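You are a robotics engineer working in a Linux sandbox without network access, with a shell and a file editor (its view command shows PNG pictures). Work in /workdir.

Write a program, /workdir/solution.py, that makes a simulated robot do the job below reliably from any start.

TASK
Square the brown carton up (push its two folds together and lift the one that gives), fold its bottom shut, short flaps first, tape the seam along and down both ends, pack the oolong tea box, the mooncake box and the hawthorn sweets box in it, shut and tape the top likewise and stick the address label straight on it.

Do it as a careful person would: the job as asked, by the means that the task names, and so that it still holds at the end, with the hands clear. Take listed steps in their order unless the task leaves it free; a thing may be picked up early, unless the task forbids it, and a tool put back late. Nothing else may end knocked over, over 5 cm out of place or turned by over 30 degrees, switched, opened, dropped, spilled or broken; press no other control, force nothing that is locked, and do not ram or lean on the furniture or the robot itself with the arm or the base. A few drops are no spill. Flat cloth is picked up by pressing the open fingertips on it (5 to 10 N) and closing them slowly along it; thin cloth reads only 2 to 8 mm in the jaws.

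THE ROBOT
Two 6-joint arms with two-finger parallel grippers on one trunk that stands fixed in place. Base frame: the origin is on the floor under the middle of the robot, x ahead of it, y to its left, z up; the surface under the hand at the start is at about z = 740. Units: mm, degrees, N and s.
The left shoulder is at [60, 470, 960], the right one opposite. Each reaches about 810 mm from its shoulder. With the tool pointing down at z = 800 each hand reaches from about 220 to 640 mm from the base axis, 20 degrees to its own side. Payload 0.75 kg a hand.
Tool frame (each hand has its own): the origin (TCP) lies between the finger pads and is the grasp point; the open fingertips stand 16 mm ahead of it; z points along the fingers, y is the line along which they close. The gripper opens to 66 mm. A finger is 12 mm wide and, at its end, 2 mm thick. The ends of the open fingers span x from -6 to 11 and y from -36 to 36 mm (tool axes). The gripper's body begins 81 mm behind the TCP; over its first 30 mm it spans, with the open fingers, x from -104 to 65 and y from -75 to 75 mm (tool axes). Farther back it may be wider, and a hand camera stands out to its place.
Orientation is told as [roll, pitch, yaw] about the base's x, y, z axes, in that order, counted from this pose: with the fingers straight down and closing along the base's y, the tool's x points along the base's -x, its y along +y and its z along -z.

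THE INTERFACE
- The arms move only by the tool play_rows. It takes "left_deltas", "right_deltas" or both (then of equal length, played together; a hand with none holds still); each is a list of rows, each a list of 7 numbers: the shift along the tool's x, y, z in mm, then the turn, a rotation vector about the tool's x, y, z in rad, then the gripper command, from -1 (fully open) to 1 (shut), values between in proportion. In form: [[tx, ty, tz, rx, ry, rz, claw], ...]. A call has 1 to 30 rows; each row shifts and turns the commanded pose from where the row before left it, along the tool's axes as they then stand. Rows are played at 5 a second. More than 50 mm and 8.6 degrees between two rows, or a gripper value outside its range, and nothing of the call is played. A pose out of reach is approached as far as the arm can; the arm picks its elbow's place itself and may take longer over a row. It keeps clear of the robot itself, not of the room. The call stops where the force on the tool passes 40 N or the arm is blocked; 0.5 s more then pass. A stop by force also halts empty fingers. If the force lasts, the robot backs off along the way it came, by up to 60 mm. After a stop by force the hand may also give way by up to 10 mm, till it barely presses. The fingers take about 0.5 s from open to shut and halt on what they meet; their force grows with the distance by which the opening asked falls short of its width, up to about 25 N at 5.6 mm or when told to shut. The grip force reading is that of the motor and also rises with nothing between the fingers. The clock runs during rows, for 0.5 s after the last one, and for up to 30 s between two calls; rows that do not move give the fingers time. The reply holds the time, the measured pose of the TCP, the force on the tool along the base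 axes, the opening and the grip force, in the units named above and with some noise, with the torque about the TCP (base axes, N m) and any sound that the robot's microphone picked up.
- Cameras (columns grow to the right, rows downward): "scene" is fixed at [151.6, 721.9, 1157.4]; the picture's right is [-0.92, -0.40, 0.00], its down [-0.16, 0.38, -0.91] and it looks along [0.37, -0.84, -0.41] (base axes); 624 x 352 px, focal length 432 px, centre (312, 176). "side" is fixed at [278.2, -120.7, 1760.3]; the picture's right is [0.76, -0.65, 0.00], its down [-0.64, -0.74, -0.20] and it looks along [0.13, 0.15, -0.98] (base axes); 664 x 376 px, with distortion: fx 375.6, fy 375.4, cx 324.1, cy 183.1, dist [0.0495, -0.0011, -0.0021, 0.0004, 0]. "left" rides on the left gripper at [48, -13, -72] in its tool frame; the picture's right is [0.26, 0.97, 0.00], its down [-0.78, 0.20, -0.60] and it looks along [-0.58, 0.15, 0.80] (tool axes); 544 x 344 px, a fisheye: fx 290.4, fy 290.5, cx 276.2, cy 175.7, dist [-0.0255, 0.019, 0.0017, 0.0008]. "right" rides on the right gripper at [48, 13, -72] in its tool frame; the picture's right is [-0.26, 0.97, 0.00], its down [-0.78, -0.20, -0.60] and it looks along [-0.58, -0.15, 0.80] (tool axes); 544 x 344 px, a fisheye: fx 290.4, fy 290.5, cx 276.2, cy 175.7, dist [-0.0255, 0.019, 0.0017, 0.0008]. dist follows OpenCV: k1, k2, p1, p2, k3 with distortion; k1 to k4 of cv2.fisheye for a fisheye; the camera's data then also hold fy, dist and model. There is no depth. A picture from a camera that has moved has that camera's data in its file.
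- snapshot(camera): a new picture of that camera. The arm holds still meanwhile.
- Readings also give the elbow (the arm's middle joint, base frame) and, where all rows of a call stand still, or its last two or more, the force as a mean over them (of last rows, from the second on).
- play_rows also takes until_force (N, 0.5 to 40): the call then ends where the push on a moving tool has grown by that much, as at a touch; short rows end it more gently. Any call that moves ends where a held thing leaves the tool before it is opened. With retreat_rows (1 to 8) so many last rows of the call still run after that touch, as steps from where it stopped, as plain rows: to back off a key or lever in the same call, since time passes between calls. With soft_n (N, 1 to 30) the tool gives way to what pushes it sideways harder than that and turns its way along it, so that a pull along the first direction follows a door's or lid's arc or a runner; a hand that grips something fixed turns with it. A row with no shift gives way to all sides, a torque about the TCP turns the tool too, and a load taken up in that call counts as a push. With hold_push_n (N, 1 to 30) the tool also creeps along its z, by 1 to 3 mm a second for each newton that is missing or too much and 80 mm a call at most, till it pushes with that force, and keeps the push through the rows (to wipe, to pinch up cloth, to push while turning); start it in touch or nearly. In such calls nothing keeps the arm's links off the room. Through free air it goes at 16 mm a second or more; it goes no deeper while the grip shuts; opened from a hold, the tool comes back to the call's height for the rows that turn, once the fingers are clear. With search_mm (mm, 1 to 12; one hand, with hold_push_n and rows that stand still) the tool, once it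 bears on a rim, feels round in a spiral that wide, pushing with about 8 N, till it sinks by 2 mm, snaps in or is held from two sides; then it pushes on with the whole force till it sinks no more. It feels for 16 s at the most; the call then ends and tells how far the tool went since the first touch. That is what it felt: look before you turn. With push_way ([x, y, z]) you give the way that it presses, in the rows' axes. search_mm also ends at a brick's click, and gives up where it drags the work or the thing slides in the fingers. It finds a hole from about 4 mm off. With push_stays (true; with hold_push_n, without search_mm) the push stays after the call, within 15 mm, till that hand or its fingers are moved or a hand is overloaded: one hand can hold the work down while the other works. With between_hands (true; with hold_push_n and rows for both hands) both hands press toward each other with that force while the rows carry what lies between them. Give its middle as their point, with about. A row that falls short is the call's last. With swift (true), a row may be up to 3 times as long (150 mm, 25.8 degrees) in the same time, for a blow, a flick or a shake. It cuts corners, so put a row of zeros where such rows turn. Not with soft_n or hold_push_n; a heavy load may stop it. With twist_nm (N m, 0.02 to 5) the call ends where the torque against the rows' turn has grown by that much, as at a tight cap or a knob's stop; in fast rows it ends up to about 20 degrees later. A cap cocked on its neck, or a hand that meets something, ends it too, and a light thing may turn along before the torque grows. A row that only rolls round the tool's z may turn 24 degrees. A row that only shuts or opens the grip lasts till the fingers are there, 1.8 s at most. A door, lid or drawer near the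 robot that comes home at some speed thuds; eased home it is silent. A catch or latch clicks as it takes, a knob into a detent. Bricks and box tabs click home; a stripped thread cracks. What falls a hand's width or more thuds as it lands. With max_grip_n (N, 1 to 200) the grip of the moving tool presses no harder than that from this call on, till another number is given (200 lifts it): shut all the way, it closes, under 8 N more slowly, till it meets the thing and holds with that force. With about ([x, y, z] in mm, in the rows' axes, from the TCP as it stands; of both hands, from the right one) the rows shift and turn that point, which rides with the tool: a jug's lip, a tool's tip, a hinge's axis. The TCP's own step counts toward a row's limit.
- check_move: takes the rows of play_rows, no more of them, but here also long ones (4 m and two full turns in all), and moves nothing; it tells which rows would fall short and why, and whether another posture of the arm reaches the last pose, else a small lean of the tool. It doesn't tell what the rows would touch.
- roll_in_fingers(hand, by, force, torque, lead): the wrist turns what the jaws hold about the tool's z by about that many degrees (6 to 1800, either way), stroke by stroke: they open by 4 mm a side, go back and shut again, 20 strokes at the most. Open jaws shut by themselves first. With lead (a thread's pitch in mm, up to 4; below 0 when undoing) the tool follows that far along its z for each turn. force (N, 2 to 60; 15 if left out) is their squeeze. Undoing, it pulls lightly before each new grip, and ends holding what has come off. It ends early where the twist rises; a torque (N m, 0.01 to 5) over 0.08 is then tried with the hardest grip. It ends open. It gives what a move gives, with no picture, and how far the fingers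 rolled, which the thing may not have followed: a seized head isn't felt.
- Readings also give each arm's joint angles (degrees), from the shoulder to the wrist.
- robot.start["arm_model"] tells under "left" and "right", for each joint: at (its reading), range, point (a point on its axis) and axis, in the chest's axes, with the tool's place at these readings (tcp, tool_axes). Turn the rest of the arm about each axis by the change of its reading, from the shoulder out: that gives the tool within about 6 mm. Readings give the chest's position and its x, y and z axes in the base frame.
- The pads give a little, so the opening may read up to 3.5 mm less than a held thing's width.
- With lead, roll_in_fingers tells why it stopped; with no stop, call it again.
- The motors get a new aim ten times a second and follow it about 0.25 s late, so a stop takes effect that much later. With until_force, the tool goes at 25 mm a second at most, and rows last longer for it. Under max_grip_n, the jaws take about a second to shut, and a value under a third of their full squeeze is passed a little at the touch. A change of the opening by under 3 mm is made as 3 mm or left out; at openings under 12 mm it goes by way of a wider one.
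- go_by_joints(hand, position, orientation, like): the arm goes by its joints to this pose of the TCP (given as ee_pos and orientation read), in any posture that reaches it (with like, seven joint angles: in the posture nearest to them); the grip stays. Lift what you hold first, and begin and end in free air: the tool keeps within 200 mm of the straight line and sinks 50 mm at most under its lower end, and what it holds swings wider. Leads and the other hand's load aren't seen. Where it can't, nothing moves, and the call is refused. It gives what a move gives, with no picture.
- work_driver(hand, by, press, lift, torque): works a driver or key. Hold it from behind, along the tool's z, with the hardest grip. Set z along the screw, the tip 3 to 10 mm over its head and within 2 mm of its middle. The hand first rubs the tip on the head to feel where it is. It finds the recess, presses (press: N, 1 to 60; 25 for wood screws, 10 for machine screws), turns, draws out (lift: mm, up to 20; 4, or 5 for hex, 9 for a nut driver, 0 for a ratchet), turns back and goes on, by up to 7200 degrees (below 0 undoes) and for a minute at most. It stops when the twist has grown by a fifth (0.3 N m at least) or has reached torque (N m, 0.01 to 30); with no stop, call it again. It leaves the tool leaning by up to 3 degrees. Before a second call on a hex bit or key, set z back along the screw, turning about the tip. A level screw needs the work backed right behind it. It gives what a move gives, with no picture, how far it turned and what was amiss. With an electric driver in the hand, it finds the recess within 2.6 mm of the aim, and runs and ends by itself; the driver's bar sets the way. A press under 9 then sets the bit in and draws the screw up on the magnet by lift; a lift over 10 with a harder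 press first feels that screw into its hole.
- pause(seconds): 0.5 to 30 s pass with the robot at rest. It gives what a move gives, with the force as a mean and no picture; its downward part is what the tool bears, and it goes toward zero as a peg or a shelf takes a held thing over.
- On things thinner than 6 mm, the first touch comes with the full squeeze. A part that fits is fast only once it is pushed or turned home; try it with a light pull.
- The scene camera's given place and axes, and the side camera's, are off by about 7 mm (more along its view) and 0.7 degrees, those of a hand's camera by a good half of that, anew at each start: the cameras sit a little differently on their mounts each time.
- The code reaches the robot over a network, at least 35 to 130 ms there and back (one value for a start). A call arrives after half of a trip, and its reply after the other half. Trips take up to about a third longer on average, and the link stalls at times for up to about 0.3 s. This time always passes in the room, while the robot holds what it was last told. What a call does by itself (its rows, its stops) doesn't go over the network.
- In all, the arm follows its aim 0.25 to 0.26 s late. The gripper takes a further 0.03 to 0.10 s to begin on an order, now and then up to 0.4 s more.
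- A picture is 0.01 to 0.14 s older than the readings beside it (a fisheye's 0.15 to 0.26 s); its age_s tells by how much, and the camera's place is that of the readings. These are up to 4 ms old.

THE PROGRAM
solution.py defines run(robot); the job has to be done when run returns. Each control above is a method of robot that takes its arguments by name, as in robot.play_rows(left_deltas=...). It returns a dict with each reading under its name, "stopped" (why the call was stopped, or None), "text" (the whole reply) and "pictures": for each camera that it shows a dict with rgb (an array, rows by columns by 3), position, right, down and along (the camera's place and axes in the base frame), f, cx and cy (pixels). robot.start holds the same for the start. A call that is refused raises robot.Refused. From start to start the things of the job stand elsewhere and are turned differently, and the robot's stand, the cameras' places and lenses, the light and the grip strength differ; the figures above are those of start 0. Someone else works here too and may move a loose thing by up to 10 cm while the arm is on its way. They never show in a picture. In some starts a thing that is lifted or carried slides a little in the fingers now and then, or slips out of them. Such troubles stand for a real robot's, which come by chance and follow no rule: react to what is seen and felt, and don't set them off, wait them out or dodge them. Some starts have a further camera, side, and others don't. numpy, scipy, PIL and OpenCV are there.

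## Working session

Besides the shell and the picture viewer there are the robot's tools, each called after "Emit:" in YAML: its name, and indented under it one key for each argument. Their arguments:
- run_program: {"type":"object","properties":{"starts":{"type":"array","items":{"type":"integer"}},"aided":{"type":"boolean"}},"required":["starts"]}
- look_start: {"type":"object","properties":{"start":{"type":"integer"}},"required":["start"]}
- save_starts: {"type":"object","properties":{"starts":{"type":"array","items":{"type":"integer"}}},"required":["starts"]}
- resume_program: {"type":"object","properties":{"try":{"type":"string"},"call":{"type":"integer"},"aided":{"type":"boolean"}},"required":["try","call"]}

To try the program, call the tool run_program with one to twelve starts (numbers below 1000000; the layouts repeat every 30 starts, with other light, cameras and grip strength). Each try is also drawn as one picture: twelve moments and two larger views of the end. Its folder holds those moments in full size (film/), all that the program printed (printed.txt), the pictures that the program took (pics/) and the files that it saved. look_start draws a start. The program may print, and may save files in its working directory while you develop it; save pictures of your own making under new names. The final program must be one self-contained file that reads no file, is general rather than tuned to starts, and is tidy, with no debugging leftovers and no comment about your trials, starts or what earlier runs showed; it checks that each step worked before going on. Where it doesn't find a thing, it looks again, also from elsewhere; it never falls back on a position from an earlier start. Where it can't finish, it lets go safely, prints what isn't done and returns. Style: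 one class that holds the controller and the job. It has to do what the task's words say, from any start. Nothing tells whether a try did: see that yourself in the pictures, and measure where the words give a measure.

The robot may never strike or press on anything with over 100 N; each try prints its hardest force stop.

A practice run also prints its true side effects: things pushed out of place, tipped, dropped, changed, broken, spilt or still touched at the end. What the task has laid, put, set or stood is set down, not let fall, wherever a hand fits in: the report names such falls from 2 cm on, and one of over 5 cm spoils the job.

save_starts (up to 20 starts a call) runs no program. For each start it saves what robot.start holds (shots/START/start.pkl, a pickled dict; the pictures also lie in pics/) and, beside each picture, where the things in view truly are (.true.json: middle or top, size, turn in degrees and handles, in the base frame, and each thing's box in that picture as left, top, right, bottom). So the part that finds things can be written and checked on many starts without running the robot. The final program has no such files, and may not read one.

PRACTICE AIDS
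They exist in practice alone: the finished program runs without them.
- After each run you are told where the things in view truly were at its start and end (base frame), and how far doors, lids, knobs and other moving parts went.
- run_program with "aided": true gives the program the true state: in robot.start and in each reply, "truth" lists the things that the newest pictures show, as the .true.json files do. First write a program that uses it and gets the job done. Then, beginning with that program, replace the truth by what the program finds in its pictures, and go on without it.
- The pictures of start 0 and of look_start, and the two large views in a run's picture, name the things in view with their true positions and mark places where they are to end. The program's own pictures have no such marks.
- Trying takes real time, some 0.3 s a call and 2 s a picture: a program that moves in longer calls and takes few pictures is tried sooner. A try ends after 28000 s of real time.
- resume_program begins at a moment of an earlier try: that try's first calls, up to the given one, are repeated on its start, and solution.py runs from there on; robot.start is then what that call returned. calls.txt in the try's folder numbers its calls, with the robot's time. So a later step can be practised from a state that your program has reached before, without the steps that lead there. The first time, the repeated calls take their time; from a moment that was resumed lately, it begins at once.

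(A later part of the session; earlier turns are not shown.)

Emit:
run_program:
  starts: [79,80,82,84,71,72,78,64,74,86]

```text
start 79: the program ran to its end; ended at 923 s after 575 calls; force stops 0; side effects: none; picture: runs/124_start79/film.png
truly, at the start (base frame, mm): brown carton middle [363.0, 140.0, 742.0], turned -3.0 degrees; oolong tea box middle [326.0, -96.0, 760.0], turned 169.0 degrees; brown carton inside top [361.0, 95.0, 813.0], turned -3.0 degrees; mooncake box middle [450.0, -136.0, 758.0], turned -87.0 degrees; hawthorn sweets box middle [429.0, -261.0, 756.0], turned -167.0 degrees; address label middle [629.0, -196.0, 815.0], turned -111.0 degrees; brown carton left wall middle [333.0, 141.0, 748.0], turned to 2.0 degrees (shut 90.0, open 0.0); brown carton left bottom flap middle [329.0, 59.0, 748.0], turned to 0.0 degrees (shut 90.0, open 0.0); brown carton front bottom flap middle [359.0, 53.0, 742.0], turned to 0.0 degrees (shut 90.0, open 0.0); brown carton left top flap middle [337.0, 224.0, 748.0], turned to 0.0 degrees (shut 90.0, open 0.0); brown carton front top flap middle [367.0, 226.0, 742.0], turned to 0.0 degrees (shut 90.0, open 0.0); brown carton back wall middle [503.0, 133.0, 751.0], turned to 178.0 degrees (shut 90.0, open 0.0); brown carton back bottom flap middle [498.0, 46.0, 751.0], turned to 0.0 degrees (shut 90.0, open 0.0); brown carton back top flap middle [507.0, 219.0, 751.0], turned to 0.0 degrees (shut 90.0, open 0.0); brown carton right top flap middle [537.0, 213.0, 744.0], turned to -0.0 degrees (shut 90.0, open 0.0); red tape gun middle [465.0, 389.0, 769.0], turned 13.0 degrees
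truly, at the end (base frame, mm): brown carton middle [288.0, 98.0, 792.0], turned 45.0 degrees; address label middle [352.0, 41.0, 845.0], turned -46.0 degrees; brown carton right top flap middle [387.0, 96.0, 839.0], turned to 90.0 degrees (shut 90.0, open 0.0); brown carton front top flap middle [313.0, 73.0, 843.0], turned to 90.3 degrees (shut 90.0, open 0.0); brown carton right wall middle [411.0, 121.0, 792.0], turned to 89.0 degrees (shut 90.0, open 0.0); brown carton back top flap middle [366.0, 24.0, 843.0], turned to 90.4 degrees (shut 90.0, open 0.0); brown carton left top flap middle [293.0, 2.0, 839.0], turned to 90.0 degrees (shut 90.0, open 0.0); brown carton left wall middle [269.0, -24.0, 792.0], turned to 89.0 degrees (shut 90.0, open 0.0); brown carton back wall middle [392.0, -1.0, 792.0], turned to 91.0 degrees (shut 90.0, open 0.0); red tape gun middle [468.0, 390.0, 769.0], turned 13.0 degrees; label feeder middle [653.0, -205.0, 777.0], turned -111.0 degrees
truly, parts that move: brown carton left wall turns from 90 (shut) to 0 (open) degrees: 2 at the start, 2 to 135 on the way, 89 at the end; brown carton left bottom flap turns from 90 (shut) to 0 (open) degrees: 0 at the start, 0 to 142.5 on the way, 89.7 at the end; brown carton front bottom flap turns from 90 (shut) to 0 (open) degrees: 0 at the start, -0.9 to 90.4 on the way, 90 at the end; brown carton left top flap turns from 90 (shut) to 0 (open) degrees: 0 at the start, 0 to 141.4 on the way, 90 at the end; brown carton front top flap turns from 90 (shut) to 0 (open) degrees: 0 at the start, -107.8 to 90.4 on the way, 90.3 at the end; brown carton back wall turns from 90 (shut) to 0 (open) degrees: 178 at the start, 45 to 178 on the way, 91 at the end; brown carton back bottom flap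 turns from 90 (shut) to 0 (open) degrees: 0 at the start, -8.1 to 90.4 on the way, 90 at the end; brown carton back top flap turns from 90 (shut) to 0 (open) degrees: 0 at the start, -119.7 to 90.4 on the way, 90.4 at the end
The job is done.

start 80: the program ran to its end; ended at 1688 s after 1260 calls; force stops 0; side effects: none; picture: runs/124_start80/film.png
truly, at the start (base frame, mm): brown carton middle [369.0, 79.0, 742.0], turned -98.0 degrees; oolong tea box middle [357.0, -410.0, 760.0], turned 52.0 degrees; brown carton inside top [324.0, 85.0, 813.0], turned -98.0 degrees; mooncake box middle [314.0, -248.0, 758.0], turned 73.0 degrees; hawthorn sweets box middle [597.0, -126.0, 756.0], turned 150.0 degrees; address label middle [516.0, -250.0, 815.0], turned -96.0 degrees; brown carton left wall middle [373.0, 108.0, 748.0], turned to 2.0 degrees (shut 90.0, open 0.0); brown carton left bottom flap middle [291.0, 120.0, 748.0], turned to 0.0 degrees (shut 90.0, open 0.0); brown carton front bottom flap middle [283.0, 90.0, 742.0], turned to 0.0 degrees (shut 90.0, open 0.0); label feeder middle [541.0, -253.0, 777.0], turned -96.0 degrees; brown carton left top flap middle [454.0, 97.0, 748.0], turned to 0.0 degrees (shut 90.0, open 0.0); brown carton front top flap middle [454.0, 67.0, 742.0], turned to 0.0 degrees (shut 90.0, open 0.0); brown carton back wall middle [349.0, -60.0, 751.0], turned to 178.0 degrees (shut 90.0, open 0.0); brown carton back bottom flap middle [264.0, -48.0, 751.0], turned to 0.0 degrees (shut 90.0, open 0.0); brown carton right wall middle [345.0, -90.0, 744.0], turned to 2.0 degrees (shut 90.0, open 0.0); brown carton back top flap middle [435.0, -72.0, 751.0], turned to 0.0 degrees (shut 90.0,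 open 0.0)
truly, at the end (base frame, mm): brown carton middle [280.0, 88.0, 792.0], turned 51.0 degrees; address label middle [347.0, 34.0, 845.0], turned -42.0 degrees; brown carton right top flap middle [378.0, 94.0, 839.0], turned to 90.0 degrees (shut 90.0, open 0.0); brown carton front top flap middle [307.0, 65.0, 843.0], turned to 90.3 degrees (shut 90.0, open 0.0); brown carton right wall middle [401.0, 122.0, 792.0], turned to 88.7 degrees (shut 90.0, open 0.0); brown carton back top flap middle [365.0, 22.0, 843.0], turned to 90.3 degrees (shut 90.0, open 0.0); brown carton left top flap middle [294.0, -7.0, 839.0], turned to 90.0 degrees (shut 90.0, open 0.0); brown carton left wall middle [272.0, -35.0, 792.0], turned to 88.7 degrees (shut 90.0, open 0.0); label feeder middle [541.0, -253.0, 777.0], turned -96.0 degrees; brown carton back wall middle [392.0, -1.0, 792.0], turned to 91.3 degrees (shut 90.0, open 0.0); red tape gun middle [496.0, 447.0, 769.0], turned -13.0 degrees
truly, parts that move: brown carton left wall turns from 90 (shut) to 0 (open) degrees: 2 at the start, 2 to 135 on the way, 88.7 at the end; brown carton left bottom flap turns from 90 (shut) to 0 (open) degrees: 0 at the start, 0 to 142.7 on the way, 89.7 at the end; brown carton front bottom flap turns from 90 (shut) to 0 (open) degrees: 0 at the start, -0.4 to 90.5 on the way, 90 at the end; brown carton left top flap turns from 90 (shut) to 0 (open) degrees: 0 at the start, 0 to 141.4 on the way, 90 at the end; brown carton front top flap turns from 90 (shut) to 0 (open) degrees: 0 at the start, -109.8 to 90.4 on the way, 90.3 at the end; brown carton back wall turns from 90 (shut) to 0 (open) degrees: 178 at the start, 45 to 178 on the way, 91.3 at the end; brown carton back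 bottom flap turns from 90 (shut) to 0 (open) degrees: 0 at the start, -12.4 to 90.4 on the way, 90 at the end; brown carton right wall turns from 90 (shut) to 0 (open) degrees: 2 at the start, 2 to 135 on the way, 88.7 at the end
Trying to pack the hawthorn sweets box: there is no way to take the hawthorn sweets box
Trying to pack the hawthorn sweets box: there is no way to take the hawthorn sweets box
Trying to pack the hawthorn sweets box: there is no way to take the hawthorn sweets box
Trying to pack the hawthorn sweets box: there is no way to take the hawthorn sweets box
The job is done.

start 82: the program ran to its end; ended at 937 s after 575 calls; force stops 0; side effects: none; picture: runs/124_start82/film.png
truly, at the start (base frame, mm): brown carton middle [451.0, 111.0, 742.0], turned -78.0 degrees; oolong tea box middle [377.0, -229.0, 760.0], turned -12.0 degrees; brown carton inside top [407.0, 102.0, 813.0], turned -78.0 degrees; mooncake box middle [465.0, -383.0, 758.0], turned -125.0 degrees; hawthorn sweets box middle [314.0, -371.0, 756.0], turned -27.0 degrees; address label middle [616.0, -223.0, 815.0], turned -67.0 degrees; brown carton left bottom flap middle [364.0, 124.0, 748.0], turned to 0.0 degrees (shut 90.0, open 0.0); brown carton front bottom flap middle [366.0, 94.0, 742.0], turned to 0.0 degrees (shut 90.0, open 0.0); brown carton left wall middle [445.0, 141.0, 748.0], turned to 2.0 degrees (shut 90.0, open 0.0); brown carton back bottom flap middle [394.0, -43.0, 751.0], turned to 0.0 degrees (shut 90.0, open 0.0); brown carton back wall middle [479.0, -26.0, 751.0], turned to 178.0 degrees (shut 90.0, open 0.0); brown carton left top flap middle [526.0, 157.0, 748.0], turned to 0.0 degrees (shut 90.0, open 0.0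); brown carton right bottom flap middle [404.0, -72.0, 744.0], turned to -0.0 degrees (shut 90.0, open 0.0); brown carton front top flap middle [536.0, 129.0, 742.0], turned to 0.0 degrees (shut 90.0, open 0.0); label feeder middle [640.0, -213.0, 777.0], turned -67.0 degrees; brown carton back top flap middle [564.0, -8.0, 751.0], turned to 0.0 degrees (shut 90.0, open 0.0)
truly, at the end (base frame, mm): brown carton middle [289.0, 100.0, 792.0], turned 45.0 degrees; address label middle [349.0, 44.0, 845.0], turned -44.0 degrees; brown carton right top flap middle [388.0, 97.0, 839.0], turned to 90.2 degrees (shut 90.0, open 0.0); brown carton front top flap middle [315.0, 75.0, 843.0], turned to 90.4 degrees (shut 90.0, open 0.0); brown carton right wall middle [413.0, 123.0, 792.0], turned to 89.3 degrees (shut 90.0, open 0.0); brown carton back top flap middle [367.0, 25.0, 843.0], turned to 90.4 degrees (shut 90.0, open 0.0); brown carton left top flap middle [294.0, 3.0, 839.0], turned to 90.2 degrees (shut 90.0, open 0.0); brown carton left wall middle [270.0, -22.0, 792.0], turned to 89.3 degrees (shut 90.0, open 0.0); brown carton back wall middle [393.0, 0.0, 792.0], turned to 90.7 degrees (shut 90.0, open 0.0); red tape gun middle [523.0, 418.0, 769.0], turned 21.0 degrees; label feeder middle [640.0, -213.0, 777.0], turned -67.0 degrees
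truly, parts that move: brown carton left bottom flap turns from 90 (shut) to 0 (open) degrees: 0 at the start, 0 to 142.5 on the way, 89.7 at the end; brown carton front bottom flap turns from 90 (shut) to 0 (open) degrees: 0 at the start, -0.4 to 90.5 on the way, 90 at the end; brown carton left wall turns from 90 (shut) to 0 (open) degrees: 2 at the start, 2 to 135 on the way, 89.3 at the end; brown carton back bottom flap turns from 90 (shut) to 0 (open) degrees: 0 at the start, -6.2 to 90.5 on the way, 90 at the end; brown carton back wall turns from 90 (shut) to 0 (open) degrees: 178 at the start, 45 to 178 on the way, 90.7 at the end; brown carton left top flap turns from 90 (shut) to 0 (open) degrees: 0 at the start, 0 to 141.2 on the way, 90.2 at the end; brown carton right bottom flap turns from 90 (shut) to 0 (open) degrees: -0 at the start, -0.1 to 142.6 on the way, 89.7 at the end; brown carton front top flap turns from 90 (shut) to 0 (open) degrees: 0 at the start, -109.7 to 90.4 on the way, 90.4 at the end
The job is done.

start 84: the program ran to its end; ended at 980 s after 589 calls; force stops 0; side effects: none; picture: runs/124_start84/film.png
truly, at the start (base frame, mm): brown carton middle [472.0, 215.0, 742.0], turned -84.0 degrees; oolong tea box middle [341.0, -125.0, 760.0], turned 2.0 degrees; brown carton inside top [427.0, 210.0, 813.0], turned -84.0 degrees; mooncake box middle [483.0, -252.0, 758.0], turned 107.0 degrees; hawthorn sweets box middle [348.0, -344.0, 756.0], turned -133.0 degrees; address label middle [611.0, -256.0, 815.0], turned -70.0 degrees; brown carton left bottom flap middle [386.0, 236.0, 748.0], turned to 0.0 degrees (shut 90.0, open 0.0); brown carton front bottom flap middle [386.0, 205.0, 742.0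], turned to 0.0 degrees (shut 90.0, open 0.0); brown carton left wall middle [468.0, 244.0, 748.0], turned to 2.0 degrees (shut 90.0, open 0.0); brown carton back bottom flap middle [400.0, 66.0, 751.0], turned to 0.0 degrees (shut 90.0, open 0.0); brown carton back wall middle [486.0, 75.0, 751.0], turned to 178.0 degrees (shut 90.0, open 0.0); brown carton right bottom flap middle [408.0, 37.0, 744.0], turned to -0.0 degrees (shut 90.0, open 0.0); brown carton left top flap middle [550.0, 253.0, 748.0], turned to 0.0 degrees (shut 90.0, open 0.0); brown carton right wall middle [490.0, 45.0, 744.0], turned to 2.0 degrees (shut 90.0, open 0.0); brown carton front top flap middle [557.0, 224.0, 742.0], turned to 0.0 degrees (shut 90.0, open 0.0); label feeder middle [636.0, -247.0, 777.0], turned -70.0 degrees
truly, at the end (base frame, mm): brown carton middle [291.0, 97.0, 792.0], turned 44.0 degrees; address label middle [349.0, 39.0, 845.0], turned -45.0 degrees; brown carton front top flap middle [316.0, 72.0, 843.0], turned to 90.3 degrees (shut 90.0, open 0.0); brown carton right top flap middle [389.0, 93.0, 839.0], turned to 90.0 degrees (shut 90.0, open 0.0); brown carton right wall middle [415.0, 118.0, 792.0], turned to 89.0 degrees (shut 90.0, open 0.0); brown carton back top flap middle [368.0, 22.0, 843.0], turned to 90.3 degrees (shut 90.0, open 0.0); brown carton left top flap middle [294.0, 1.0, 839.0], turned to 90.0 degrees (shut 90.0, open 0.0); brown carton left wall middle [269.0, -25.0, 792.0], turned to 89.0 degrees (shut 90.0, open 0.0); brown carton back wall middle [393.0, -4.0, 792.0], turned to 91.0 degrees (shut 90.0, open 0.0); label feeder middle [636.0, -247.0, 777.0], turned -70.0 degrees; red tape gun middle [534.0, 434.0, 769.0],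 turned 7.0 degrees
truly, parts that move: brown carton left bottom flap turns from 90 (shut) to 0 (open) degrees: 0 at the start, 0 to 142.5 on the way, 89.7 at the end; brown carton front bottom flap turns from 90 (shut) to 0 (open) degrees: 0 at the start, -0.3 to 90.5 on the way, 90 at the end; brown carton left wall turns from 90 (shut) to 0 (open) degrees: 2 at the start, 2 to 135 on the way, 89 at the end; brown carton back bottom flap turns from 90 (shut) to 0 (open) degrees: 0 at the start, -6.4 to 90.5 on the way, 90 at the end; brown carton back wall turns from 90 (shut) to 0 (open) degrees: 178 at the start, 45 to 178 on the way, 91 at the end; brown carton right bottom flap turns from 90 (shut) to 0 (open) degrees: -0 at the start, -0 to 142.8 on the way, 89.7 at the end; brown carton left top flap turns from 90 (shut) to 0 (open) degrees: 0 at the start, -2.5 to 141.5 on the way, 90 at the end; brown carton right wall turns from 90 (shut) to 0 (open) degrees: 2 at the start, 2 to 135 on the way, 89 at the end
The job is done.

start 71: the program ran to its end; ended at 822 s after 576 calls; force stops 0; side effects: none; picture: runs/124_start71/film.png
truly, at the start (base frame, mm): brown carton middle [507.0, 212.0, 742.0], turned -103.0 degrees; oolong tea box middle [558.0, -117.0, 760.0], turned -166.0 degrees; brown carton inside top [464.0, 221.0, 813.0], turned -103.0 degrees; mooncake box middle [545.0, -281.0, 758.0], turned 122.0 degrees; hawthorn sweets box middle [368.0, -303.0, 756.0], turned 88.0 degrees; address label middle [650.0, -230.0, 815.0], turned -90.0 degrees; brown carton right bottom flap middle [390.0, 64.0, 744.0], turned to -0.0 degrees (shut 90.0, open 0.0); brown carton back bottom flap middle [392.0, 94.0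, 751.0], turned to 0.0 degrees (shut 90.0, open 0.0); brown carton back wall middle [477.0, 75.0, 751.0], turned to 178.0 degrees (shut 90.0, open 0.0); brown carton right top flap middle [550.0, 28.0, 744.0], turned to -0.0 degrees (shut 90.0, open 0.0); brown carton front bottom flap middle [423.0, 230.0, 742.0], turned to 0.0 degrees (shut 90.0, open 0.0); brown carton back top flap middle [561.0, 56.0, 751.0], turned to 0.0 degrees (shut 90.0, open 0.0); brown carton left bottom flap middle [433.0, 259.0, 748.0], turned to 0.0 degrees (shut 90.0, open 0.0); label feeder middle [676.0, -230.0, 777.0], turned -90.0 degrees; brown carton left wall middle [514.0, 241.0, 748.0], turned to 2.0 degrees (shut 90.0, open 0.0)
truly, at the end (base frame, mm): brown carton middle [300.0, 9.0, 792.0], turned 56.0 degrees; oolong tea box middle [375.0, -4.0, 767.0], turned -33.0 degrees; brown carton inside top [360.0, -30.0, 748.0], turned 56.0 degrees; mooncake box middle [545.0, -281.0, 758.0], turned 122.0 degrees; hawthorn sweets box middle [368.0, -303.0, 756.0], turned 88.0 degrees; address label middle [650.0, -230.0, 815.0], turned -90.0 degrees; brown carton left top flap middle [304.0, -114.0, 875.0], turned to 0.9 degrees (shut 90.0, open 0.0); brown carton back top flap middle [449.0, -87.0, 855.0], turned to -70.6 degrees (shut 90.0, open 0.0); brown carton right top flap middle [416.0, 55.0, 875.0], turned to 0.2 degrees (shut 90.0, open 0.0); brown carton left wall middle [304.0, -115.0, 792.0], turned to 89.2 degrees (shut 90.0, open 0.0); brown carton front top flap middle [277.0, 24.0, 866.0], turned to -49.1 degrees (shut 90.0, open 0.0); brown carton back wall middle [421.0, -69.0, 792.0], turned to 90.8 degrees (shut 90.0, open 0.0); brown carton left bottom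 flap middle [323.0, -85.0, 746.0], turned to 89.9 degrees (shut 90.0, open 0.0); brown carton right wall middle [416.0, 55.0, 792.0], turned to 89.2 degrees (shut 90.0, open 0.0); brown carton back bottom flap middle [391.0, -49.0, 742.0], turned to 90.2 degrees (shut 90.0, open 0.0); brown carton front bottom flap middle [330.0, -10.0, 742.0], turned to 90.2 degrees (shut 90.0, open 0.0)
truly, parts that move: brown carton right bottom flap turns from 90 (shut) to 0 (open) degrees: -0 at the start, -0 to 143.2 on the way, 89.9 at the end; brown carton back bottom flap turns from 90 (shut) to 0 (open) degrees: 0 at the start, -8.3 to 90.4 on the way, 90.2 at the end; brown carton back wall turns from 90 (shut) to 0 (open) degrees: 178 at the start, 45 to 178 on the way, 90.8 at the end; brown carton right top flap turns from 90 (shut) to 0 (open) degrees: -0 at the start, -0.1 to 0.2 on the way, 0.2 at the end; brown carton front bottom flap turns from 90 (shut) to 0 (open) degrees: 0 at the start, -4.4 to 90.4 on the way, 90.2 at the end; brown carton back top flap turns from 90 (shut) to 0 (open) degrees: 0 at the start, -122.1 to 2.2 on the way, -70.6 at the end; brown carton left bottom flap turns from 90 (shut) to 0 (open) degrees: 0 at the start, 0 to 142.4 on the way, 89.9 at the end; brown carton left wall turns from 90 (shut) to 0 (open) degrees: 2 at the start, 2 to 135 on the way, 89.2 at the end
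Trying to pack the mooncake box: the mooncake box is not in the hand
Trying to pack the mooncake box: the mooncake box is not in the hand
Trying to pack the mooncake box: the mooncake box is not in the hand
Trying to pack the mooncake box: the mooncake box is not in the hand
Trying to pack the mooncake box: the mooncake box is not in the hand
Trying to pack the mooncake box: the mooncake box is not in the hand
Not done: pack the mooncake box, pack the hawthorn sweets box, shut and tape the top, stick the label on, put the tape gun back

start 72: the program ran to its end; ended at 936 s after 571 calls; force stops 0; side effects: none; picture: runs/124_start72/film.png
truly, at the start (base frame, mm): brown carton middle [429.0, 83.0, 742.0], turned -132.0 degrees; oolong tea box middle [506.0, -463.0, 760.0], turned 163.0 degrees; brown carton inside top [396.0, 113.0, 813.0], turned -132.0 degrees; mooncake box middle [410.0, -255.0, 758.0], turned -68.0 degrees; hawthorn sweets box middle [294.0, -324.0, 756.0], turned -78.0 degrees; address label middle [517.0, -317.0, 815.0], turned -88.0 degrees; label feeder middle [543.0, -316.0, 777.0], turned -88.0 degrees; brown carton right top flap middle [377.0, -99.0, 744.0], turned to -0.0 degrees (shut 90.0, open 0.0); brown carton back top flap middle [400.0, -79.0, 751.0], turned to 0.0 degrees (shut 90.0, open 0.0); brown carton back bottom flap middle [271.0, 36.0, 751.0], turned to 0.0 degrees (shut 90.0, open 0.0); brown carton right bottom flap middle [254.0, 11.0, 744.0], turned to -0.0 degrees (shut 90.0, open 0.0); brown carton back wall middle [336.0, -21.0, 751.0], turned to 178.0 degrees (shut 90.0, open 0.0); brown carton right wall middle [315.0, -44.0, 744.0], turned to 2.0 degrees (shut 90.0, open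 0.0); brown carton front bottom flap middle [365.0, 140.0, 742.0], turned to 0.0 degrees (shut 90.0, open 0.0); brown carton left bottom flap middle [388.0, 160.0, 748.0], turned to 0.0 degrees (shut 90.0, open 0.0); brown carton left wall middle [449.0, 105.0, 748.0], turned to 2.0 degrees (shut 90.0, open 0.0)
truly, at the end (base frame, mm): brown carton middle [292.0, 96.0, 792.0], turned 45.0 degrees; address label middle [350.0, 34.0, 846.0], turned -47.0 degrees; brown carton right top flap middle [391.0, 93.0, 839.0], turned to 90.0 degrees (shut 90.0, open 0.0); brown carton front top flap middle [317.0, 71.0, 843.0], turned to 90.3 degrees (shut 90.0, open 0.0); brown carton right wall middle [416.0, 119.0, 792.0], turned to 89.0 degrees (shut 90.0, open 0.0); brown carton back top flap middle [370.0, 22.0, 843.0], turned to 90.3 degrees (shut 90.0, open 0.0); brown carton left top flap middle [297.0, 0.0, 839.0], turned to 90.0 degrees (shut 90.0, open 0.0); red tape gun middle [458.0, 320.0, 769.0], turned -2.0 degrees; brown carton left wall middle [272.0, -26.0, 792.0], turned to 89.0 degrees (shut 90.0, open 0.0); label feeder middle [543.0, -316.0, 777.0], turned -88.0 degrees; brown carton front bottom flap middle [317.0, 71.0, 742.0], turned to 90.0 degrees (shut 90.0, open 0.0); brown carton back wall middle [396.0, -3.0, 792.0], turned to 91.0 degrees (shut 90.0, open 0.0)
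truly, parts that move: brown carton right top flap turns from 90 (shut) to 0 (open) degrees: -0 at the start, -0 to 136.9 on the way, 90 at the end; brown carton back top flap turns from 90 (shut) to 0 (open) degrees: 0 at the start, -119.1 to 90.4 on the way, 90.3 at the end; brown carton back bottom flap turns from 90 (shut) to 0 (open) degrees: 0 at the start, -12.7 to 90.4 on the way, 90 at the end; brown carton right bottom flap turns from 90 (shut) to 0 (open) degrees: -0 at the start, -0 to 143.4 on the way, 89.7 at the end; brown carton back wall turns from 90 (shut) to 0 (open) degrees: 178 at the start, 45 to 178 on the way, 91 at the end; brown carton right wall turns from 90 (shut) to 0 (open) degrees: 2 at the start, 2 to 135 on the way, 89 at the end; brown carton front bottom flap turns from 90 (shut) to 0 (open) degrees: 0 at the start, 0 to 90.4 on the way, 90 at the end; brown carton left bottom flap turns from 90 (shut) to 0 (open) degrees: 0 at the start, 0 to 142.7 on the way, 89.7 at the end
The job is done.

start 78: the program ran to its end; ended at 922 s after 555 calls; force stops 0; side effects: none; picture: runs/124_start78/film.png
truly, at the start (base frame, mm): oolong tea box middle [414.0, -301.0, 760.0], turned -96.0 degrees; brown carton inside top [482.0, 154.0, 813.0], turned -176.0 degrees; mooncake box middle [498.0, -257.0, 758.0], turned -84.0 degrees; hawthorn sweets box middle [627.0, -378.0, 756.0], turned 139.0 degrees; address label middle [602.0, -154.0, 815.0], turned -90.0 degrees; brown carton back wall middle [345.0, 101.0, 751.0], turned to 178.0 degrees (shut 90.0, open 0.0); brown carton back top flap middle [351.0, 15.0, 751.0], turned to 0.0 degrees (shut 90.0, open 0.0); brown carton right bottom flap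 middle [310.0, 181.0, 744.0], turned to -0.0 degrees (shut 90.0, open 0.0); brown carton back bottom flap middle [340.0, 187.0, 751.0], turned to 0.0 degrees (shut 90.0, open 0.0); brown carton front top flap middle [490.0, 23.0, 742.0], turned to 0.0 degrees (shut 90.0, open 0.0); brown carton left wall middle [515.0, 111.0, 748.0], turned to 2.0 degrees (shut 90.0, open 0.0); brown carton left top flap middle [520.0, 29.0, 748.0], turned to 0.0 degrees (shut 90.0, open 0.0); brown carton front bottom flap middle [480.0, 196.0, 742.0], turned to 0.0 degrees (shut 90.0, open 0.0); brown carton left bottom flap middle [510.0, 194.0, 748.0], turned to 0.0 degrees (shut 90.0, open 0.0); label feeder middle [628.0, -154.0, 777.0], turned -90.0 degrees
truly, at the end (base frame, mm): brown carton middle [285.0, 101.0, 792.0], turned 46.0 degrees; address label middle [348.0, 46.0, 846.0], turned -45.0 degrees; brown carton right top flap middle [384.0, 100.0, 839.0], turned to 90.0 degrees (shut 90.0, open 0.0); brown carton front top flap middle [311.0, 77.0, 843.0], turned to 90.3 degrees (shut 90.0, open 0.0); brown carton right wall middle [408.0, 126.0, 792.0], turned to 89.1 degrees (shut 90.0, open 0.0); brown carton back top flap middle [365.0, 28.0, 843.0], turned to 90.3 degrees (shut 90.0, open 0.0); brown carton left top flap middle [292.0, 5.0, 839.0], turned to 90.0 degrees (shut 90.0, open 0.0); brown carton left wall middle [268.0, -21.0, 792.0], turned to 89.1 degrees (shut 90.0, open 0.0); brown carton back wall middle [391.0, 4.0, 792.0], turned to 90.9 degrees (shut 90.0, open 0.0); red tape gun middle [548.0, 425.0, 769.0], turned 19.0 degrees; label feeder middle [627.0, -154.0, 777.0], turned -90.0 degrees
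truly, parts that move: brown carton back wall turns from 90 (shut) to 0 (open) degrees: 178 at the start, 45 to 178 on the way, 90.9 at the end; brown carton back top flap turns from 90 (shut) to 0 (open) degrees: 0 at the start, -118.5 to 90.4 on the way, 90.3 at the end; brown carton right bottom flap turns from 90 (shut) to 0 (open) degrees: -0 at the start, -0.1 to 142 on the way, 89.7 at the end; brown carton back bottom flap turns from 90 (shut) to 0 (open) degrees: 0 at the start, -7.2 to 90.5 on the way, 90 at the end; brown carton front top flap turns from 90 (shut) to 0 (open) degrees: 0 at the start, -109.4 to 90.4 on the way, 90.3 at the end; brown carton left wall turns from 90 (shut) to 0 (open) degrees: 2 at the start, 2 to 135 on the way, 89.1 at the end; brown carton left top flap turns from 90 (shut) to 0 (open) degrees: 0 at the start, -1.2 to 141.4 on the way, 90 at the end; brown carton front bottom flap turns from 90 (shut) to 0 (open) degrees: 0 at the start, -0.7 to 90.5 on the way, 90 at the end
The job is done.

start 64: the program ran to its end; ended at 890 s after 562 calls; force stops 0; side effects: none; picture: runs/124_start64/film.png
truly, at the start (base frame, mm): oolong tea box middle [517.0, -423.0, 760.0], turned -174.0 degrees; brown carton inside top [382.0, 144.0, 813.0], turned -111.0 degrees; mooncake box middle [345.0, -193.0, 758.0], turned 24.0 degrees; hawthorn sweets box middle [247.0, -393.0, 756.0], turned 169.0 degrees; address label middle [523.0, -270.0, 815.0], turned -83.0 degrees; brown carton front bottom flap middle [343.0, 159.0, 742.0], turned to 0.0 degrees (shut 90.0, open 0.0); brown carton left bottom flap middle [358.0, 186.0, 748.0], turned to 0.0 degrees (shut 90.0, open 0.0); brown carton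 back bottom flap middle [294.0, 28.0, 751.0], turned to 0.0 degrees (shut 90.0, open 0.0); brown carton left wall middle [435.0, 156.0, 748.0], turned to 2.0 degrees (shut 90.0, open 0.0); brown carton back wall middle [374.0, -2.0, 751.0], turned to 178.0 degrees (shut 90.0, open 0.0); brown carton right top flap middle [441.0, -60.0, 744.0], turned to -0.0 degrees (shut 90.0, open 0.0); label feeder middle [549.0, -267.0, 777.0], turned -83.0 degrees; brown carton right bottom flap middle [287.0, -1.0, 744.0], turned to -0.0 degrees (shut 90.0, open 0.0); brown carton right wall middle [364.0, -31.0, 744.0], turned to 2.0 degrees (shut 90.0, open 0.0); brown carton back top flap middle [455.0, -33.0, 751.0], turned to 0.0 degrees (shut 90.0, open 0.0); brown carton left top flap middle [512.0, 127.0, 748.0], turned to 0.0 degrees (shut 90.0, open 0.0)
truly, at the end (base frame, mm): brown carton middle [284.0, 98.0, 792.0], turned 46.0 degrees; address label middle [345.0, 37.0, 845.0], turned -44.0 degrees; brown carton right top flap middle [383.0, 96.0, 839.0], turned to 90.0 degrees (shut 90.0, open 0.0); brown carton front top flap middle [309.0, 73.0, 843.0], turned to 90.3 degrees (shut 90.0, open 0.0); brown carton right wall middle [407.0, 122.0, 792.0], turned to 88.7 degrees (shut 90.0, open 0.0); brown carton back top flap middle [363.0, 25.0, 843.0], turned to 90.3 degrees (shut 90.0, open 0.0); brown carton left top flap middle [290.0, 2.0, 839.0], turned to 90.0 degrees (shut 90.0, open 0.0); brown carton left wall middle [266.0, -24.0, 792.0], turned to 88.7 degrees (shut 90.0, open 0.0); label feeder middle [549.0, -267.0, 777.0], turned -83.0 degrees; brown carton back wall middle [389.0, 0.0, 792.0], turned to 91.3 degrees (shut 90.0, open 0.0);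 red tape gun middle [439.0, 421.0, 769.0], turned 14.0 degrees
truly, parts that move: brown carton front bottom flap turns from 90 (shut) to 0 (open) degrees: 0 at the start, -0.7 to 90.4 on the way, 90 at the end; brown carton left bottom flap turns from 90 (shut) to 0 (open) degrees: 0 at the start, 0 to 142.6 on the way, 89.7 at the end; brown carton back bottom flap turns from 90 (shut) to 0 (open) degrees: 0 at the start, -7.7 to 90.4 on the way, 90 at the end; brown carton left wall turns from 90 (shut) to 0 (open) degrees: 2 at the start, 2 to 135 on the way, 88.7 at the end; brown carton back wall turns from 90 (shut) to 0 (open) degrees: 178 at the start, 45 to 178 on the way, 91.3 at the end; brown carton right top flap turns from 90 (shut) to 0 (open) degrees: -0 at the start, -0 to 136.7 on the way, 90 at the end; brown carton right bottom flap turns from 90 (shut) to 0 (open) degrees: -0 at the start, -0 to 142.6 on the way, 89.7 at the end; brown carton right wall turns from 90 (shut) to 0 (open) degrees: 2 at the start, 2 to 135 on the way, 88.7 at the end
The job is done.

start 74: the program ran to its end; ended at 971 s after 574 calls; force stops 0; side effects: none; picture: runs/124_start74/film.png
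truly, at the start (base frame, mm): brown carton middle [415.0, 80.0, 742.0], turned -123.0 degrees; oolong tea box middle [287.0, -456.0, 760.0], turned -83.0 degrees; brown carton inside top [377.0, 104.0, 813.0], turned -123.0 degrees; mooncake box middle [415.0, -224.0, 758.0], turned -141.0 degrees; hawthorn sweets box middle [415.0, -455.0, 756.0], turned 35.0 degrees; address label middle [576.0, -344.0, 815.0], turned -120.0 degrees; brown carton back bottom flap middle [266.0, 9.0, 751.0], turned to 0.0 degrees (shut 90.0, open 0.0); brown carton back wall middle [339.0, -38.0, 751.0], turned to 178.0 degrees (shut 90.0, open 0.0); brown carton right bottom flap middle [253.0, -18.0, 744.0], turned to -0.0 degrees (shut 90.0, open 0.0); brown carton right wall middle [322.0, -63.0, 744.0], turned to 2.0 degrees (shut 90.0, open 0.0); brown carton front bottom flap middle [342.0, 127.0, 742.0], turned to 0.0 degrees (shut 90.0, open 0.0); brown carton left bottom flap middle [362.0, 150.0, 748.0], turned to 0.0 degrees (shut 90.0, open 0.0); brown carton back top flap middle [411.0, -85.0, 751.0], turned to 0.0 degrees (shut 90.0, open 0.0); brown carton left wall middle [431.0, 105.0, 748.0], turned to 2.0 degrees (shut 90.0, open 0.0); brown carton front top flap middle [487.0, 33.0, 742.0], turned to 0.0 degrees (shut 90.0, open 0.0); brown carton left top flap middle [500.0, 60.0, 748.0], turned to 0.0 degrees (shut 90.0, open 0.0)
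truly, at the end (base frame, mm): brown carton middle [290.0, 96.0, 792.0], turned 45.0 degrees; address label middle [353.0, 39.0, 846.0], turned -46.0 degrees; brown carton right top flap middle [389.0, 92.0, 839.0], turned to 90.3 degrees (shut 90.0, open 0.0); brown carton front top flap middle [315.0, 71.0, 843.0], turned to 90.3 degrees (shut 90.0, open 0.0); brown carton right wall middle [414.0, 117.0, 792.0], turned to 89.2 degrees (shut 90.0, open 0.0); brown carton back top flap middle [367.0, 20.0, 843.0], turned to 90.4 degrees (shut 90.0, open 0.0); brown carton left top flap middle [294.0, -1.0, 839.0], turned to 90.3 degrees (shut 90.0, open 0.0); brown carton left wall middle [269.0, -26.0, 792.0], turned to 89.2 degrees (shut 90.0, open 0.0); brown carton back wall middle [392.0, -5.0, 792.0], turned to 90.8 degrees (shut 90.0, open 0.0); red tape gun middle [556.0, 351.0, 769.0], turned -6.0 degrees; label feeder middle [598.0, -357.0, 777.0], turned -120.0 degrees
truly, parts that move: brown carton back bottom flap turns from 90 (shut) to 0 (open) degrees: 0 at the start, -10.2 to 90.5 on the way, 90.3 at the end; brown carton back wall turns from 90 (shut) to 0 (open) degrees: 178 at the start, 45 to 178 on the way, 90.8 at the end; brown carton right bottom flap turns from 90 (shut) to 0 (open) degrees: -0 at the start, -0 to 143.5 on the way, 89.7 at the end; brown carton right wall turns from 90 (shut) to 0 (open) degrees: 2 at the start, 2 to 135 on the way, 89.2 at the end; brown carton front bottom flap turns from 90 (shut) to 0 (open) degrees: 0 at the start, -0.3 to 90.5 on the way, 90.3 at the end; brown carton left bottom flap turns from 90 (shut) to 0 (open) degrees: 0 at the start, 0 to 143.3 on the way, 89.7 at the end; brown carton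 back top flap turns from 90 (shut) to 0 (open) degrees: 0 at the start, -116.5 to 90.5 on the way, 90.4 at the end; brown carton left wall turns from 90 (shut) to 0 (open) degrees: 2 at the start, 2 to 135 on the way, 89.2 at the end
The job is done.

start 86: the program ran to its end; ended at 1024 s after 613 calls; force stops 0; side effects: none; picture: runs/124_start86/film.png
truly, at the start (base frame, mm): brown carton middle [374.0, 173.0, 742.0], turned -99.0 degrees; oolong tea box middle [318.0, -155.0, 760.0], turned -88.0 degrees; brown carton inside top [330.0, 180.0, 813.0], turned -99.0 degrees; mooncake box middle [420.0, -189.0, 758.0], turned -61.0 degrees; hawthorn sweets box middle [417.0, -349.0, 756.0], turned 5.0 degrees; address label middle [585.0, -144.0, 815.0], turned -116.0 degrees; brown carton left wall middle [378.0, 203.0, 748.0], turned to 2.0 degrees (shut 90.0, open 0.0); brown carton left top flap middle [460.0, 190.0, 748.0], turned to 0.0 degrees (shut 90.0, open 0.0); brown carton left bottom flap middle [297.0, 216.0, 748.0], turned to 0.0 degrees (shut 90.0, open 0.0); brown carton front top flap middle [459.0, 159.0, 742.0], turned to 0.0 degrees (shut 90.0, open 0.0); brown carton front bottom flap middle [288.0, 187.0, 742.0], turned to 0.0 degrees (shut 90.0, open 0.0); brown carton back wall middle [351.0, 35.0, 751.0], turned to 178.0 degrees (shut 90.0, open 0.0); brown carton back top flap middle [436.0, 21.0, 751.0], turned to 0.0 degrees (shut 90.0, open 0.0); brown carton back bottom flap middle [266.0, 49.0, 751.0], turned to 0.0 degrees (shut 90.0, open 0.0); brown carton right bottom flap middle [265.0, 18.0, 744.0], turned to -0.0 degrees (shut 90.0, open 0.0); red tape gun middle [453.0, 466.0, 769.0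], turned 22.0 degrees
truly, at the end (base frame, mm): brown carton middle [298.0, 106.0, 792.0], turned 44.0 degrees; address label middle [360.0, 44.0, 845.0], turned -47.0 degrees; brown carton front top flap middle [322.0, 80.0, 843.0], turned to 90.3 degrees (shut 90.0, open 0.0); brown carton right top flap middle [396.0, 100.0, 839.0], turned to 90.0 degrees (shut 90.0, open 0.0); brown carton back top flap middle [374.0, 29.0, 843.0], turned to 90.4 degrees (shut 90.0, open 0.0); brown carton right wall middle [422.0, 125.0, 792.0], turned to 89.0 degrees (shut 90.0, open 0.0); brown carton left top flap middle [300.0, 10.0, 839.0], turned to 90.0 degrees (shut 90.0, open 0.0); brown carton left wall middle [274.0, -15.0, 792.0], turned to 89.0 degrees (shut 90.0, open 0.0); brown carton back wall middle [398.0, 4.0, 792.0], turned to 91.0 degrees (shut 90.0, open 0.0); red tape gun middle [454.0, 466.0, 769.0], turned 23.0 degrees; label feeder middle [608.0, -155.0, 777.0], turned -116.0 degrees
truly, parts that move: brown carton left wall turns from 90 (shut) to 0 (open) degrees: 2 at the start, 2 to 135 on the way, 89 at the end; brown carton left top flap turns from 90 (shut) to 0 (open) degrees: 0 at the start, -1.5 to 141.5 on the way, 90 at the end; brown carton left bottom flap turns from 90 (shut) to 0 (open) degrees: 0 at the start, 0 to 142.8 on the way, 89.7 at the end; brown carton front top flap turns from 90 (shut) to 0 (open) degrees: 0 at the start, -106.4 to 90.4 on the way, 90.3 at the end; brown carton front bottom flap turns from 90 (shut) to 0 (open) degrees: 0 at the start, -0.5 to 90.5 on the way, 90 at the end; brown carton back wall turns from 90 (shut) to 0 (open) degrees: 178 at the start, 45 to 178 on the way, 91 at the end; brown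 carton back top flap turns from 90 (shut) to 0 (open) degrees: 0 at the start, -123.3 to 90.4 on the way, 90.4 at the end; brown carton back bottom flap turns from 90 (shut) to 0 (open) degrees: 0 at the start, -10.5 to 90.5 on the way, 90.3 at the end
The job is done.
```

```bash
cd /workdir; cp solution.py /tmp/sol_124.py; ls runs/124_start71 runs/124_start71/film; ls runs/124_start71/pics | tail -5; tail -60 runs/124_start71/calls.txt | cut -c1-200 | head -70; sed -n '/def box_grips/,/def place_carton/p' dev/job.py | head -190
```

```text
runs/124_start71:
calls.txt
film
film.png
pics
printed.txt
solution.py

runs/124_start71/film:
00_0s.png
01_86s.png
02_151s.png
03_339s.png
04_418s.png
05_543s.png
06_591s.png
07_675s.png
08_690s.png
09_732s.png
10_767s.png
11_822s.png
598_right.png
599_scene.json
599_scene.png
600_side.json
600_side.png
517 755.7 s go_by_joints
518 759.1 s play_rows
519 760.2 s play_rows
520 761.4 s play_rows
521 761.4 s snapshot
522 761.6 s snapshot
523 761.7 s snapshot
524 761.8 s snapshot
525 765.4 s play_rows
526 765.4 s snapshot
527 765.5 s snapshot
528 765.6 s snapshot
529 765.7 s snapshot
530 767.1 s play_rows
531 767.1 s snapshot
532 767.2 s snapshot
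533 767.4 s snapshot
534 767.5 s snapshot
535 771.7 s play_rows
536 771.7 s snapshot
537 775.7 s play_rows
538 775.8 s snapshot
539 775.9 s snapshot
540 776.0 s snapshot
541 776.1 s snapshot
542 779.9 s play_rows
543 781.4 s play_rows
544 782.4 s play_rows
545 784.1 s play_rows
546 786.3 s play_rows
547 787.8 s pause
548 789.0 s play_rows
549 790.3 s play_rows
550 791.4 s play_rows
551 792.6 s play_rows
552 794.0 s play_rows
553 796.3 s play_rows
554 797.2 s go_by_joints
555 798.0 s go_by_joints
556 801.4 s play_rows
557 802.6 s play_rows
558 803.7 s play_rows
559 803.8 s snapshot
560 803.9 s snapshot
561 804.0 s snapshot
562 804.1 s snapshot
563 807.7 s play_rows
564 807.7 s snapshot
565 807.9 s snapshot
566 808.0 s snapshot
567 808.1 s snapshot
568 809.8 s pause
569 811.0 s play_rows
570 812.3 s play_rows
571 813.5 s play_rows
572 814.6 s play_rows
573 816.0 s play_rows
574 817.1 s play_rows
575 820.5 s play_rows
576 821.6 s play_rows
    def box_grips(self, name, tilts, sideways=(0,)):
        """The ways to take a box across its width, best first: (hand, point, axes) in its own frame."""
        shape, pose = self.things[name]
        length, width, height = np.ptp(shape, axis=(0, 1))
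        relief = self.relief(name)
        grips = []
        for hand, tilt, side, shift, flip in itertools.product(HANDS, tilts, sideways, (0, .25, -.25), (0, 180)):
            axes = facing(flip, tilt, side)
            grip = hand, turn(UP, flip) @ vec(shift * length, 0, height - 2 - abs(tilt) / 5), axes
            if self.can_hold(grip, pose, width, relief):
                roll = inverse(hand, *self.gripping(grip, pose).values())[5]
                cost = abs(tilt) + 2 * abs(side) + 60 * abs(shift) + 60 * (hand == LEFT) + abs(roll) / 50
                grips.append((cost, grip))
        return [grip for _, grip in sorted(grips, key=lambda entry: entry[0])]

    def gripping(self, grip, pose, lift=0):
        _, point, axes = grip
        return aim(placed(point, pose) + UP * lift, turn(UP, pose[2]) @ axes)

    def can_hold(self, grip, pose, width, relief):
        return all(self.is_clear(grip[0], self.gripping(grip, pose, lift), min(66, width + 14), relief)
                   for lift in (0, HOVER))

    def take_box(self, name, grip):
        """Takes a box and lifts it. False, with the hand open above it, if it moved or slipped."""
        hand, (shape, pose) = grip[0], self.things[name]
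        width = np.ptp(shape[..., 1])
        above = self.gripping(grip, pose, HOVER)
        behind = aim(above['place'] + 35 * above['axes'][:, 0], above['axes'])
        self.travel({hand: {**(behind if reaches(hand, behind) else above), 'claw': OPEN}}, rest=2)
        seen, support = fit(lambda v: placed(shape, v), pose, (6, 6, 6), self.look(hand), BOXES[name][:1], NEARBY)
        if support > .65:
            pose = seen
        else:
            self.find_again(name)
            change = self.things[name][1] - pose
            if norm(change[:2]) + abs(wrap(change[2], 180)) > 10:
                return False
            self.travel({hand: above})
        self.things[name] = shape, pose
        self.go({hand: [self.gripping(grip, pose, 30)]}, rest=1)
        self.settle(hand)
        held = self.move({hand: [self.gripping(grip, pose)]}, CREEP, until_force=22) and self.lag(hand)[2] < 6
        if held:
            self.move({hand: [aim(claw=SHUT)]}, rest=5, max_grip_n=BOX_GRIP)
            held = self.holds(hand, width) and self.move({hand: [self.gripping(grip, pose, HOVER)]})
        if not (held and self.holds(hand, width)):
            self.move({hand: [aim(claw=OPEN), aim(), self.gripping(grip, pose, HOVER)]}, SLOW)
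            return False
        self.held_box = name, grip
        return True

    def set_box_down(self, pose):
        """Carries the held box to a pose on the table."""
        name, grip = self.held_box
        hand, shape = grip[0], self.things[name][0]
        self.travel({hand: self.gripping(grip, pose, HOVER)})
        self.go({hand: [self.gripping(grip, pose, 30)]})
        self.go({hand: [self.gripping(grip, pose, 2)]}, CREEP)
        self.things[name] = shape, pose
        self.release(hand, np.ptp(shape[..., 1]), HOVER)

    def holds(self, hand, width, within=5):
        return abs(self.width(hand) - width + 1.3) < within

    def release(self, hand, width, lift):
        """Rests what the hand holds on what is under it, opens a little and rises."""
        self.bear({hand: -3 * UP})
        self.held_box = None
        self.go({hand: [aim(claw=max(OPEN, opening(width + 10)))]}, rest=2)
        self.go({hand: [self.shifted(hand, 35 * UP, push=NO_PUSH)]}, SLOW)
        self.go({hand: [self.shifted(hand, (lift - 35) * UP)]})

    def find_again(self, name, hands=HANDS):
        self.things[name] = self.insist(self.finders()[name], name, hands)

    def parking(self, name, grip, zone):
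        """The best pose outside a zone at which a grip can set a box down and an upright one take it."""
        hand, shape = grip[0], self.things[name][0]
        relief = self.relief(name)
        space = room((relief > 0) | ~self.table_top | zone)
        rim = corners(np.linspace(-1, 1, 5), (-1, 0, 1), (0,)) * np.ptp(shape, axis=(0, 1)) / 2
        poses = corners(np.arange(280, 560, 20), np.arange(100, 580, 20) * SIDE[hand], np.arange(-180, 180, 30))
        free = np.array([lookup(space, cells(placed(rim, pose)), 0).min() for pose in poses])
        cost = norm(poses[:, :2] - PARKING[hand]) - 8 * np.minimum(free, 45)
        cost += np.abs(wrap(poses[:, 2] - self.things[name][1][2])) / 4
        upright = [(hand, UP * (shape[..., 2].max() - 2), facing(flip, PACKING_TILT)) for flip in (0, 180)]
        for pose in poses[free > 12][np.argsort(cost[free > 12])]:
            if self.can_hold(grip, pose, 60, relief) and any(self.can_hold(way, pose, 60, relief) for way in upright):
                return pose
        return None

    def shift_box(self, name, zone):
        """One try at moving a box out of a zone, to where a hand takes it from straight above."""
        grips = self.box_grips(name, (0, 15, -15, 30, -30, 45, -45), (0, 10, -10))
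        if not grips:
            shape, pose = self.things[name]
            hand = LEFT if pose[1] > 0 else RIGHT
            self.draw(name, UP * shape[..., 2].max(), hand, SHOULDER[hand], 60, 4)
            return self.find_again(name)
        for keep_out, grip in itertools.product((zone, False), grips[:4]):
            pose = self.parking(name, grip, keep_out)
            if pose is not None:
                break
        else:
            raise RuntimeError(f'there is no room to set the {name} down')
        if not self.take_box(name, grip):
            return self.find_again(name)
        self.set_box_down(pose)
        if grip[0] == LEFT:
            self.retire(LEFT)

    def draw(self, name, spot, hand, toward, distance, force):
        """Draws a thing that no grip reaches by the freest way toward a place, under a fingertip on a spot of its top."""
        shape, pose = self.things[name]
        top = placed(spot, pose)
        space = room(self.relief(name) > 12)
        rim = placed(shape, pose).reshape(-1, 3)
        shifts = {veer: distance * heading(bearing(toward[:2] - top[:2]) + veer) for veer in range(-75, 76, 15)}
        veer = max(shifts, key=lambda veer: min(15, lookup(space, cells(rim + shifts[veer]), 0).min()) - abs(veer) / 10)
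        self.drag({hand: [top, top + shifts[veer]]}, force)

    def drag(self, tracks, force):
        """Presses shut fingertips on the first points of {hand: points}, if with a force, and draws them along the rest."""
        def touching(hand, point):
            hinge = unit(np.cross(UP, SHOULDER[hand] - point))
            for tilt in range(0, 46, 3):
                waypoint = tip_aim(point + UP * 6 * sin(tilt), turn(hinge, tilt) @ TOOL_DOWN, SHUT)
                if all(reaches(hand, aim(waypoint['place'] + UP * lift, waypoint['axes']), 6) for lift in (0, 80)):
                    break
            return waypoint

        paths = {hand: [touching(hand, point) for point in points] for hand, points in tracks.items()}
        self.travel({hand: {**path[0], 'place': path[0]['place'] + 80 * UP} for hand, path in paths.items()})
        self.go({hand: [self.shifted(hand, -60 * UP)] for hand in paths})
        self.go({hand: [self.shifted(hand, -17 * UP)] for hand in paths}, CREEP)
        if force:
            self.bear({hand: -force * UP for hand in paths})
        self.go({hand: [self.shifted(hand, point['place'] - path[0]['place'], axes=point['axes']) for point in path[1:]]
                 for hand, path in paths.items()}, SLOW)
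        self.go({hand: [aim(push=NO_PUSH), self.shifted(hand, 80 * UP)] for hand in paths})

    def clear_zone(self, zone):
        """Moves the boxes out of a zone."""
        for attempt in range(12):
            inside = [name for name in BOXES if (footprint(placed(*self.things[name])) & zone).any()]
            if not inside:
                return
            inside.sort(key=lambda name: norm(self.things[name][1][:2] - PARKING[RIGHT]))
            self.shift_box(inside[attempt // 4 % len(inside)], zone)
        raise RuntimeError('a box is in the way')

    # ---------------------------------------------------------------------- the flat carton

    def plan_slide(self, last):
        """Poses along which the flat carton slides, clear of what must stay, till it can be squared at a heading.

        Returns their cost and the poses.
        """
        start = self.things['carton'][1]
        space = room(self.relief('carton', *BOXES) > 0)
        places = corners(np.arange(320, 520, 10), np.arange(-40, 260, 10))
        angles = np.linspace(start[2], last, 5 + int(abs(start[2] - last) / 7))[1:]

        def crowding(points, angle):
            spots = places[:, None] + (points @ turn(UP, angle).T)[:, :2]
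            return 30 * np.maximum(0, 22 - lookup(space, cells(spots), 0).min(1)) ** 2

        steps = norm(places[:, None] - places) ** 2
        cost, parents = norm(places - start[:2]) ** 2, []
        for angle in angles[:-1]:
            total = (cost + crowding(FLAT_RIM, angle))[:, None] + steps
            parents.append(total.argmin(0))
            cost = total.min(0)
        cost += 4 * crowding(SQUARING_ROOM, last) + norm(places - SQUARING_POSE[:2]) ** 2
        path = [cost.argmin()]
        for parent in parents[::-1]:
            path.insert(0, parent[path[0]])
        cost = cost.min() + 6 * (last - SQUARING_POSE[2]) ** 2 + 30 * abs(last - start[2])
        return cost, np.vstack([start, np.column_stack([places[path], angles])])

    def slide(self, path):
        """Slides the flat carton along a path of poses under two fingertips."""
        spots = corners(np.arange(-150, 151, 10), np.arange(-100, 101, 10), (10,))
        tracks = np.stack([placed(spots, pose) for pose in path], 1)
        costs = {hand: norm(tracks[..., :2] - (380, 100 * SIDE[hand])).max(1) for hand in HANDS}
        apart = (tracks[:, None, :, 1] - tracks[None, :, :, 1]).min(2)
        cost = costs[LEFT][:, None] + 2 * costs[RIGHT] + 20 * np.maximum(0, 175 - apart)
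        self.drag(dict(zip(HANDS, tracks[list(np.unravel_index(cost.argmin(), cost.shape))])), 6)
```

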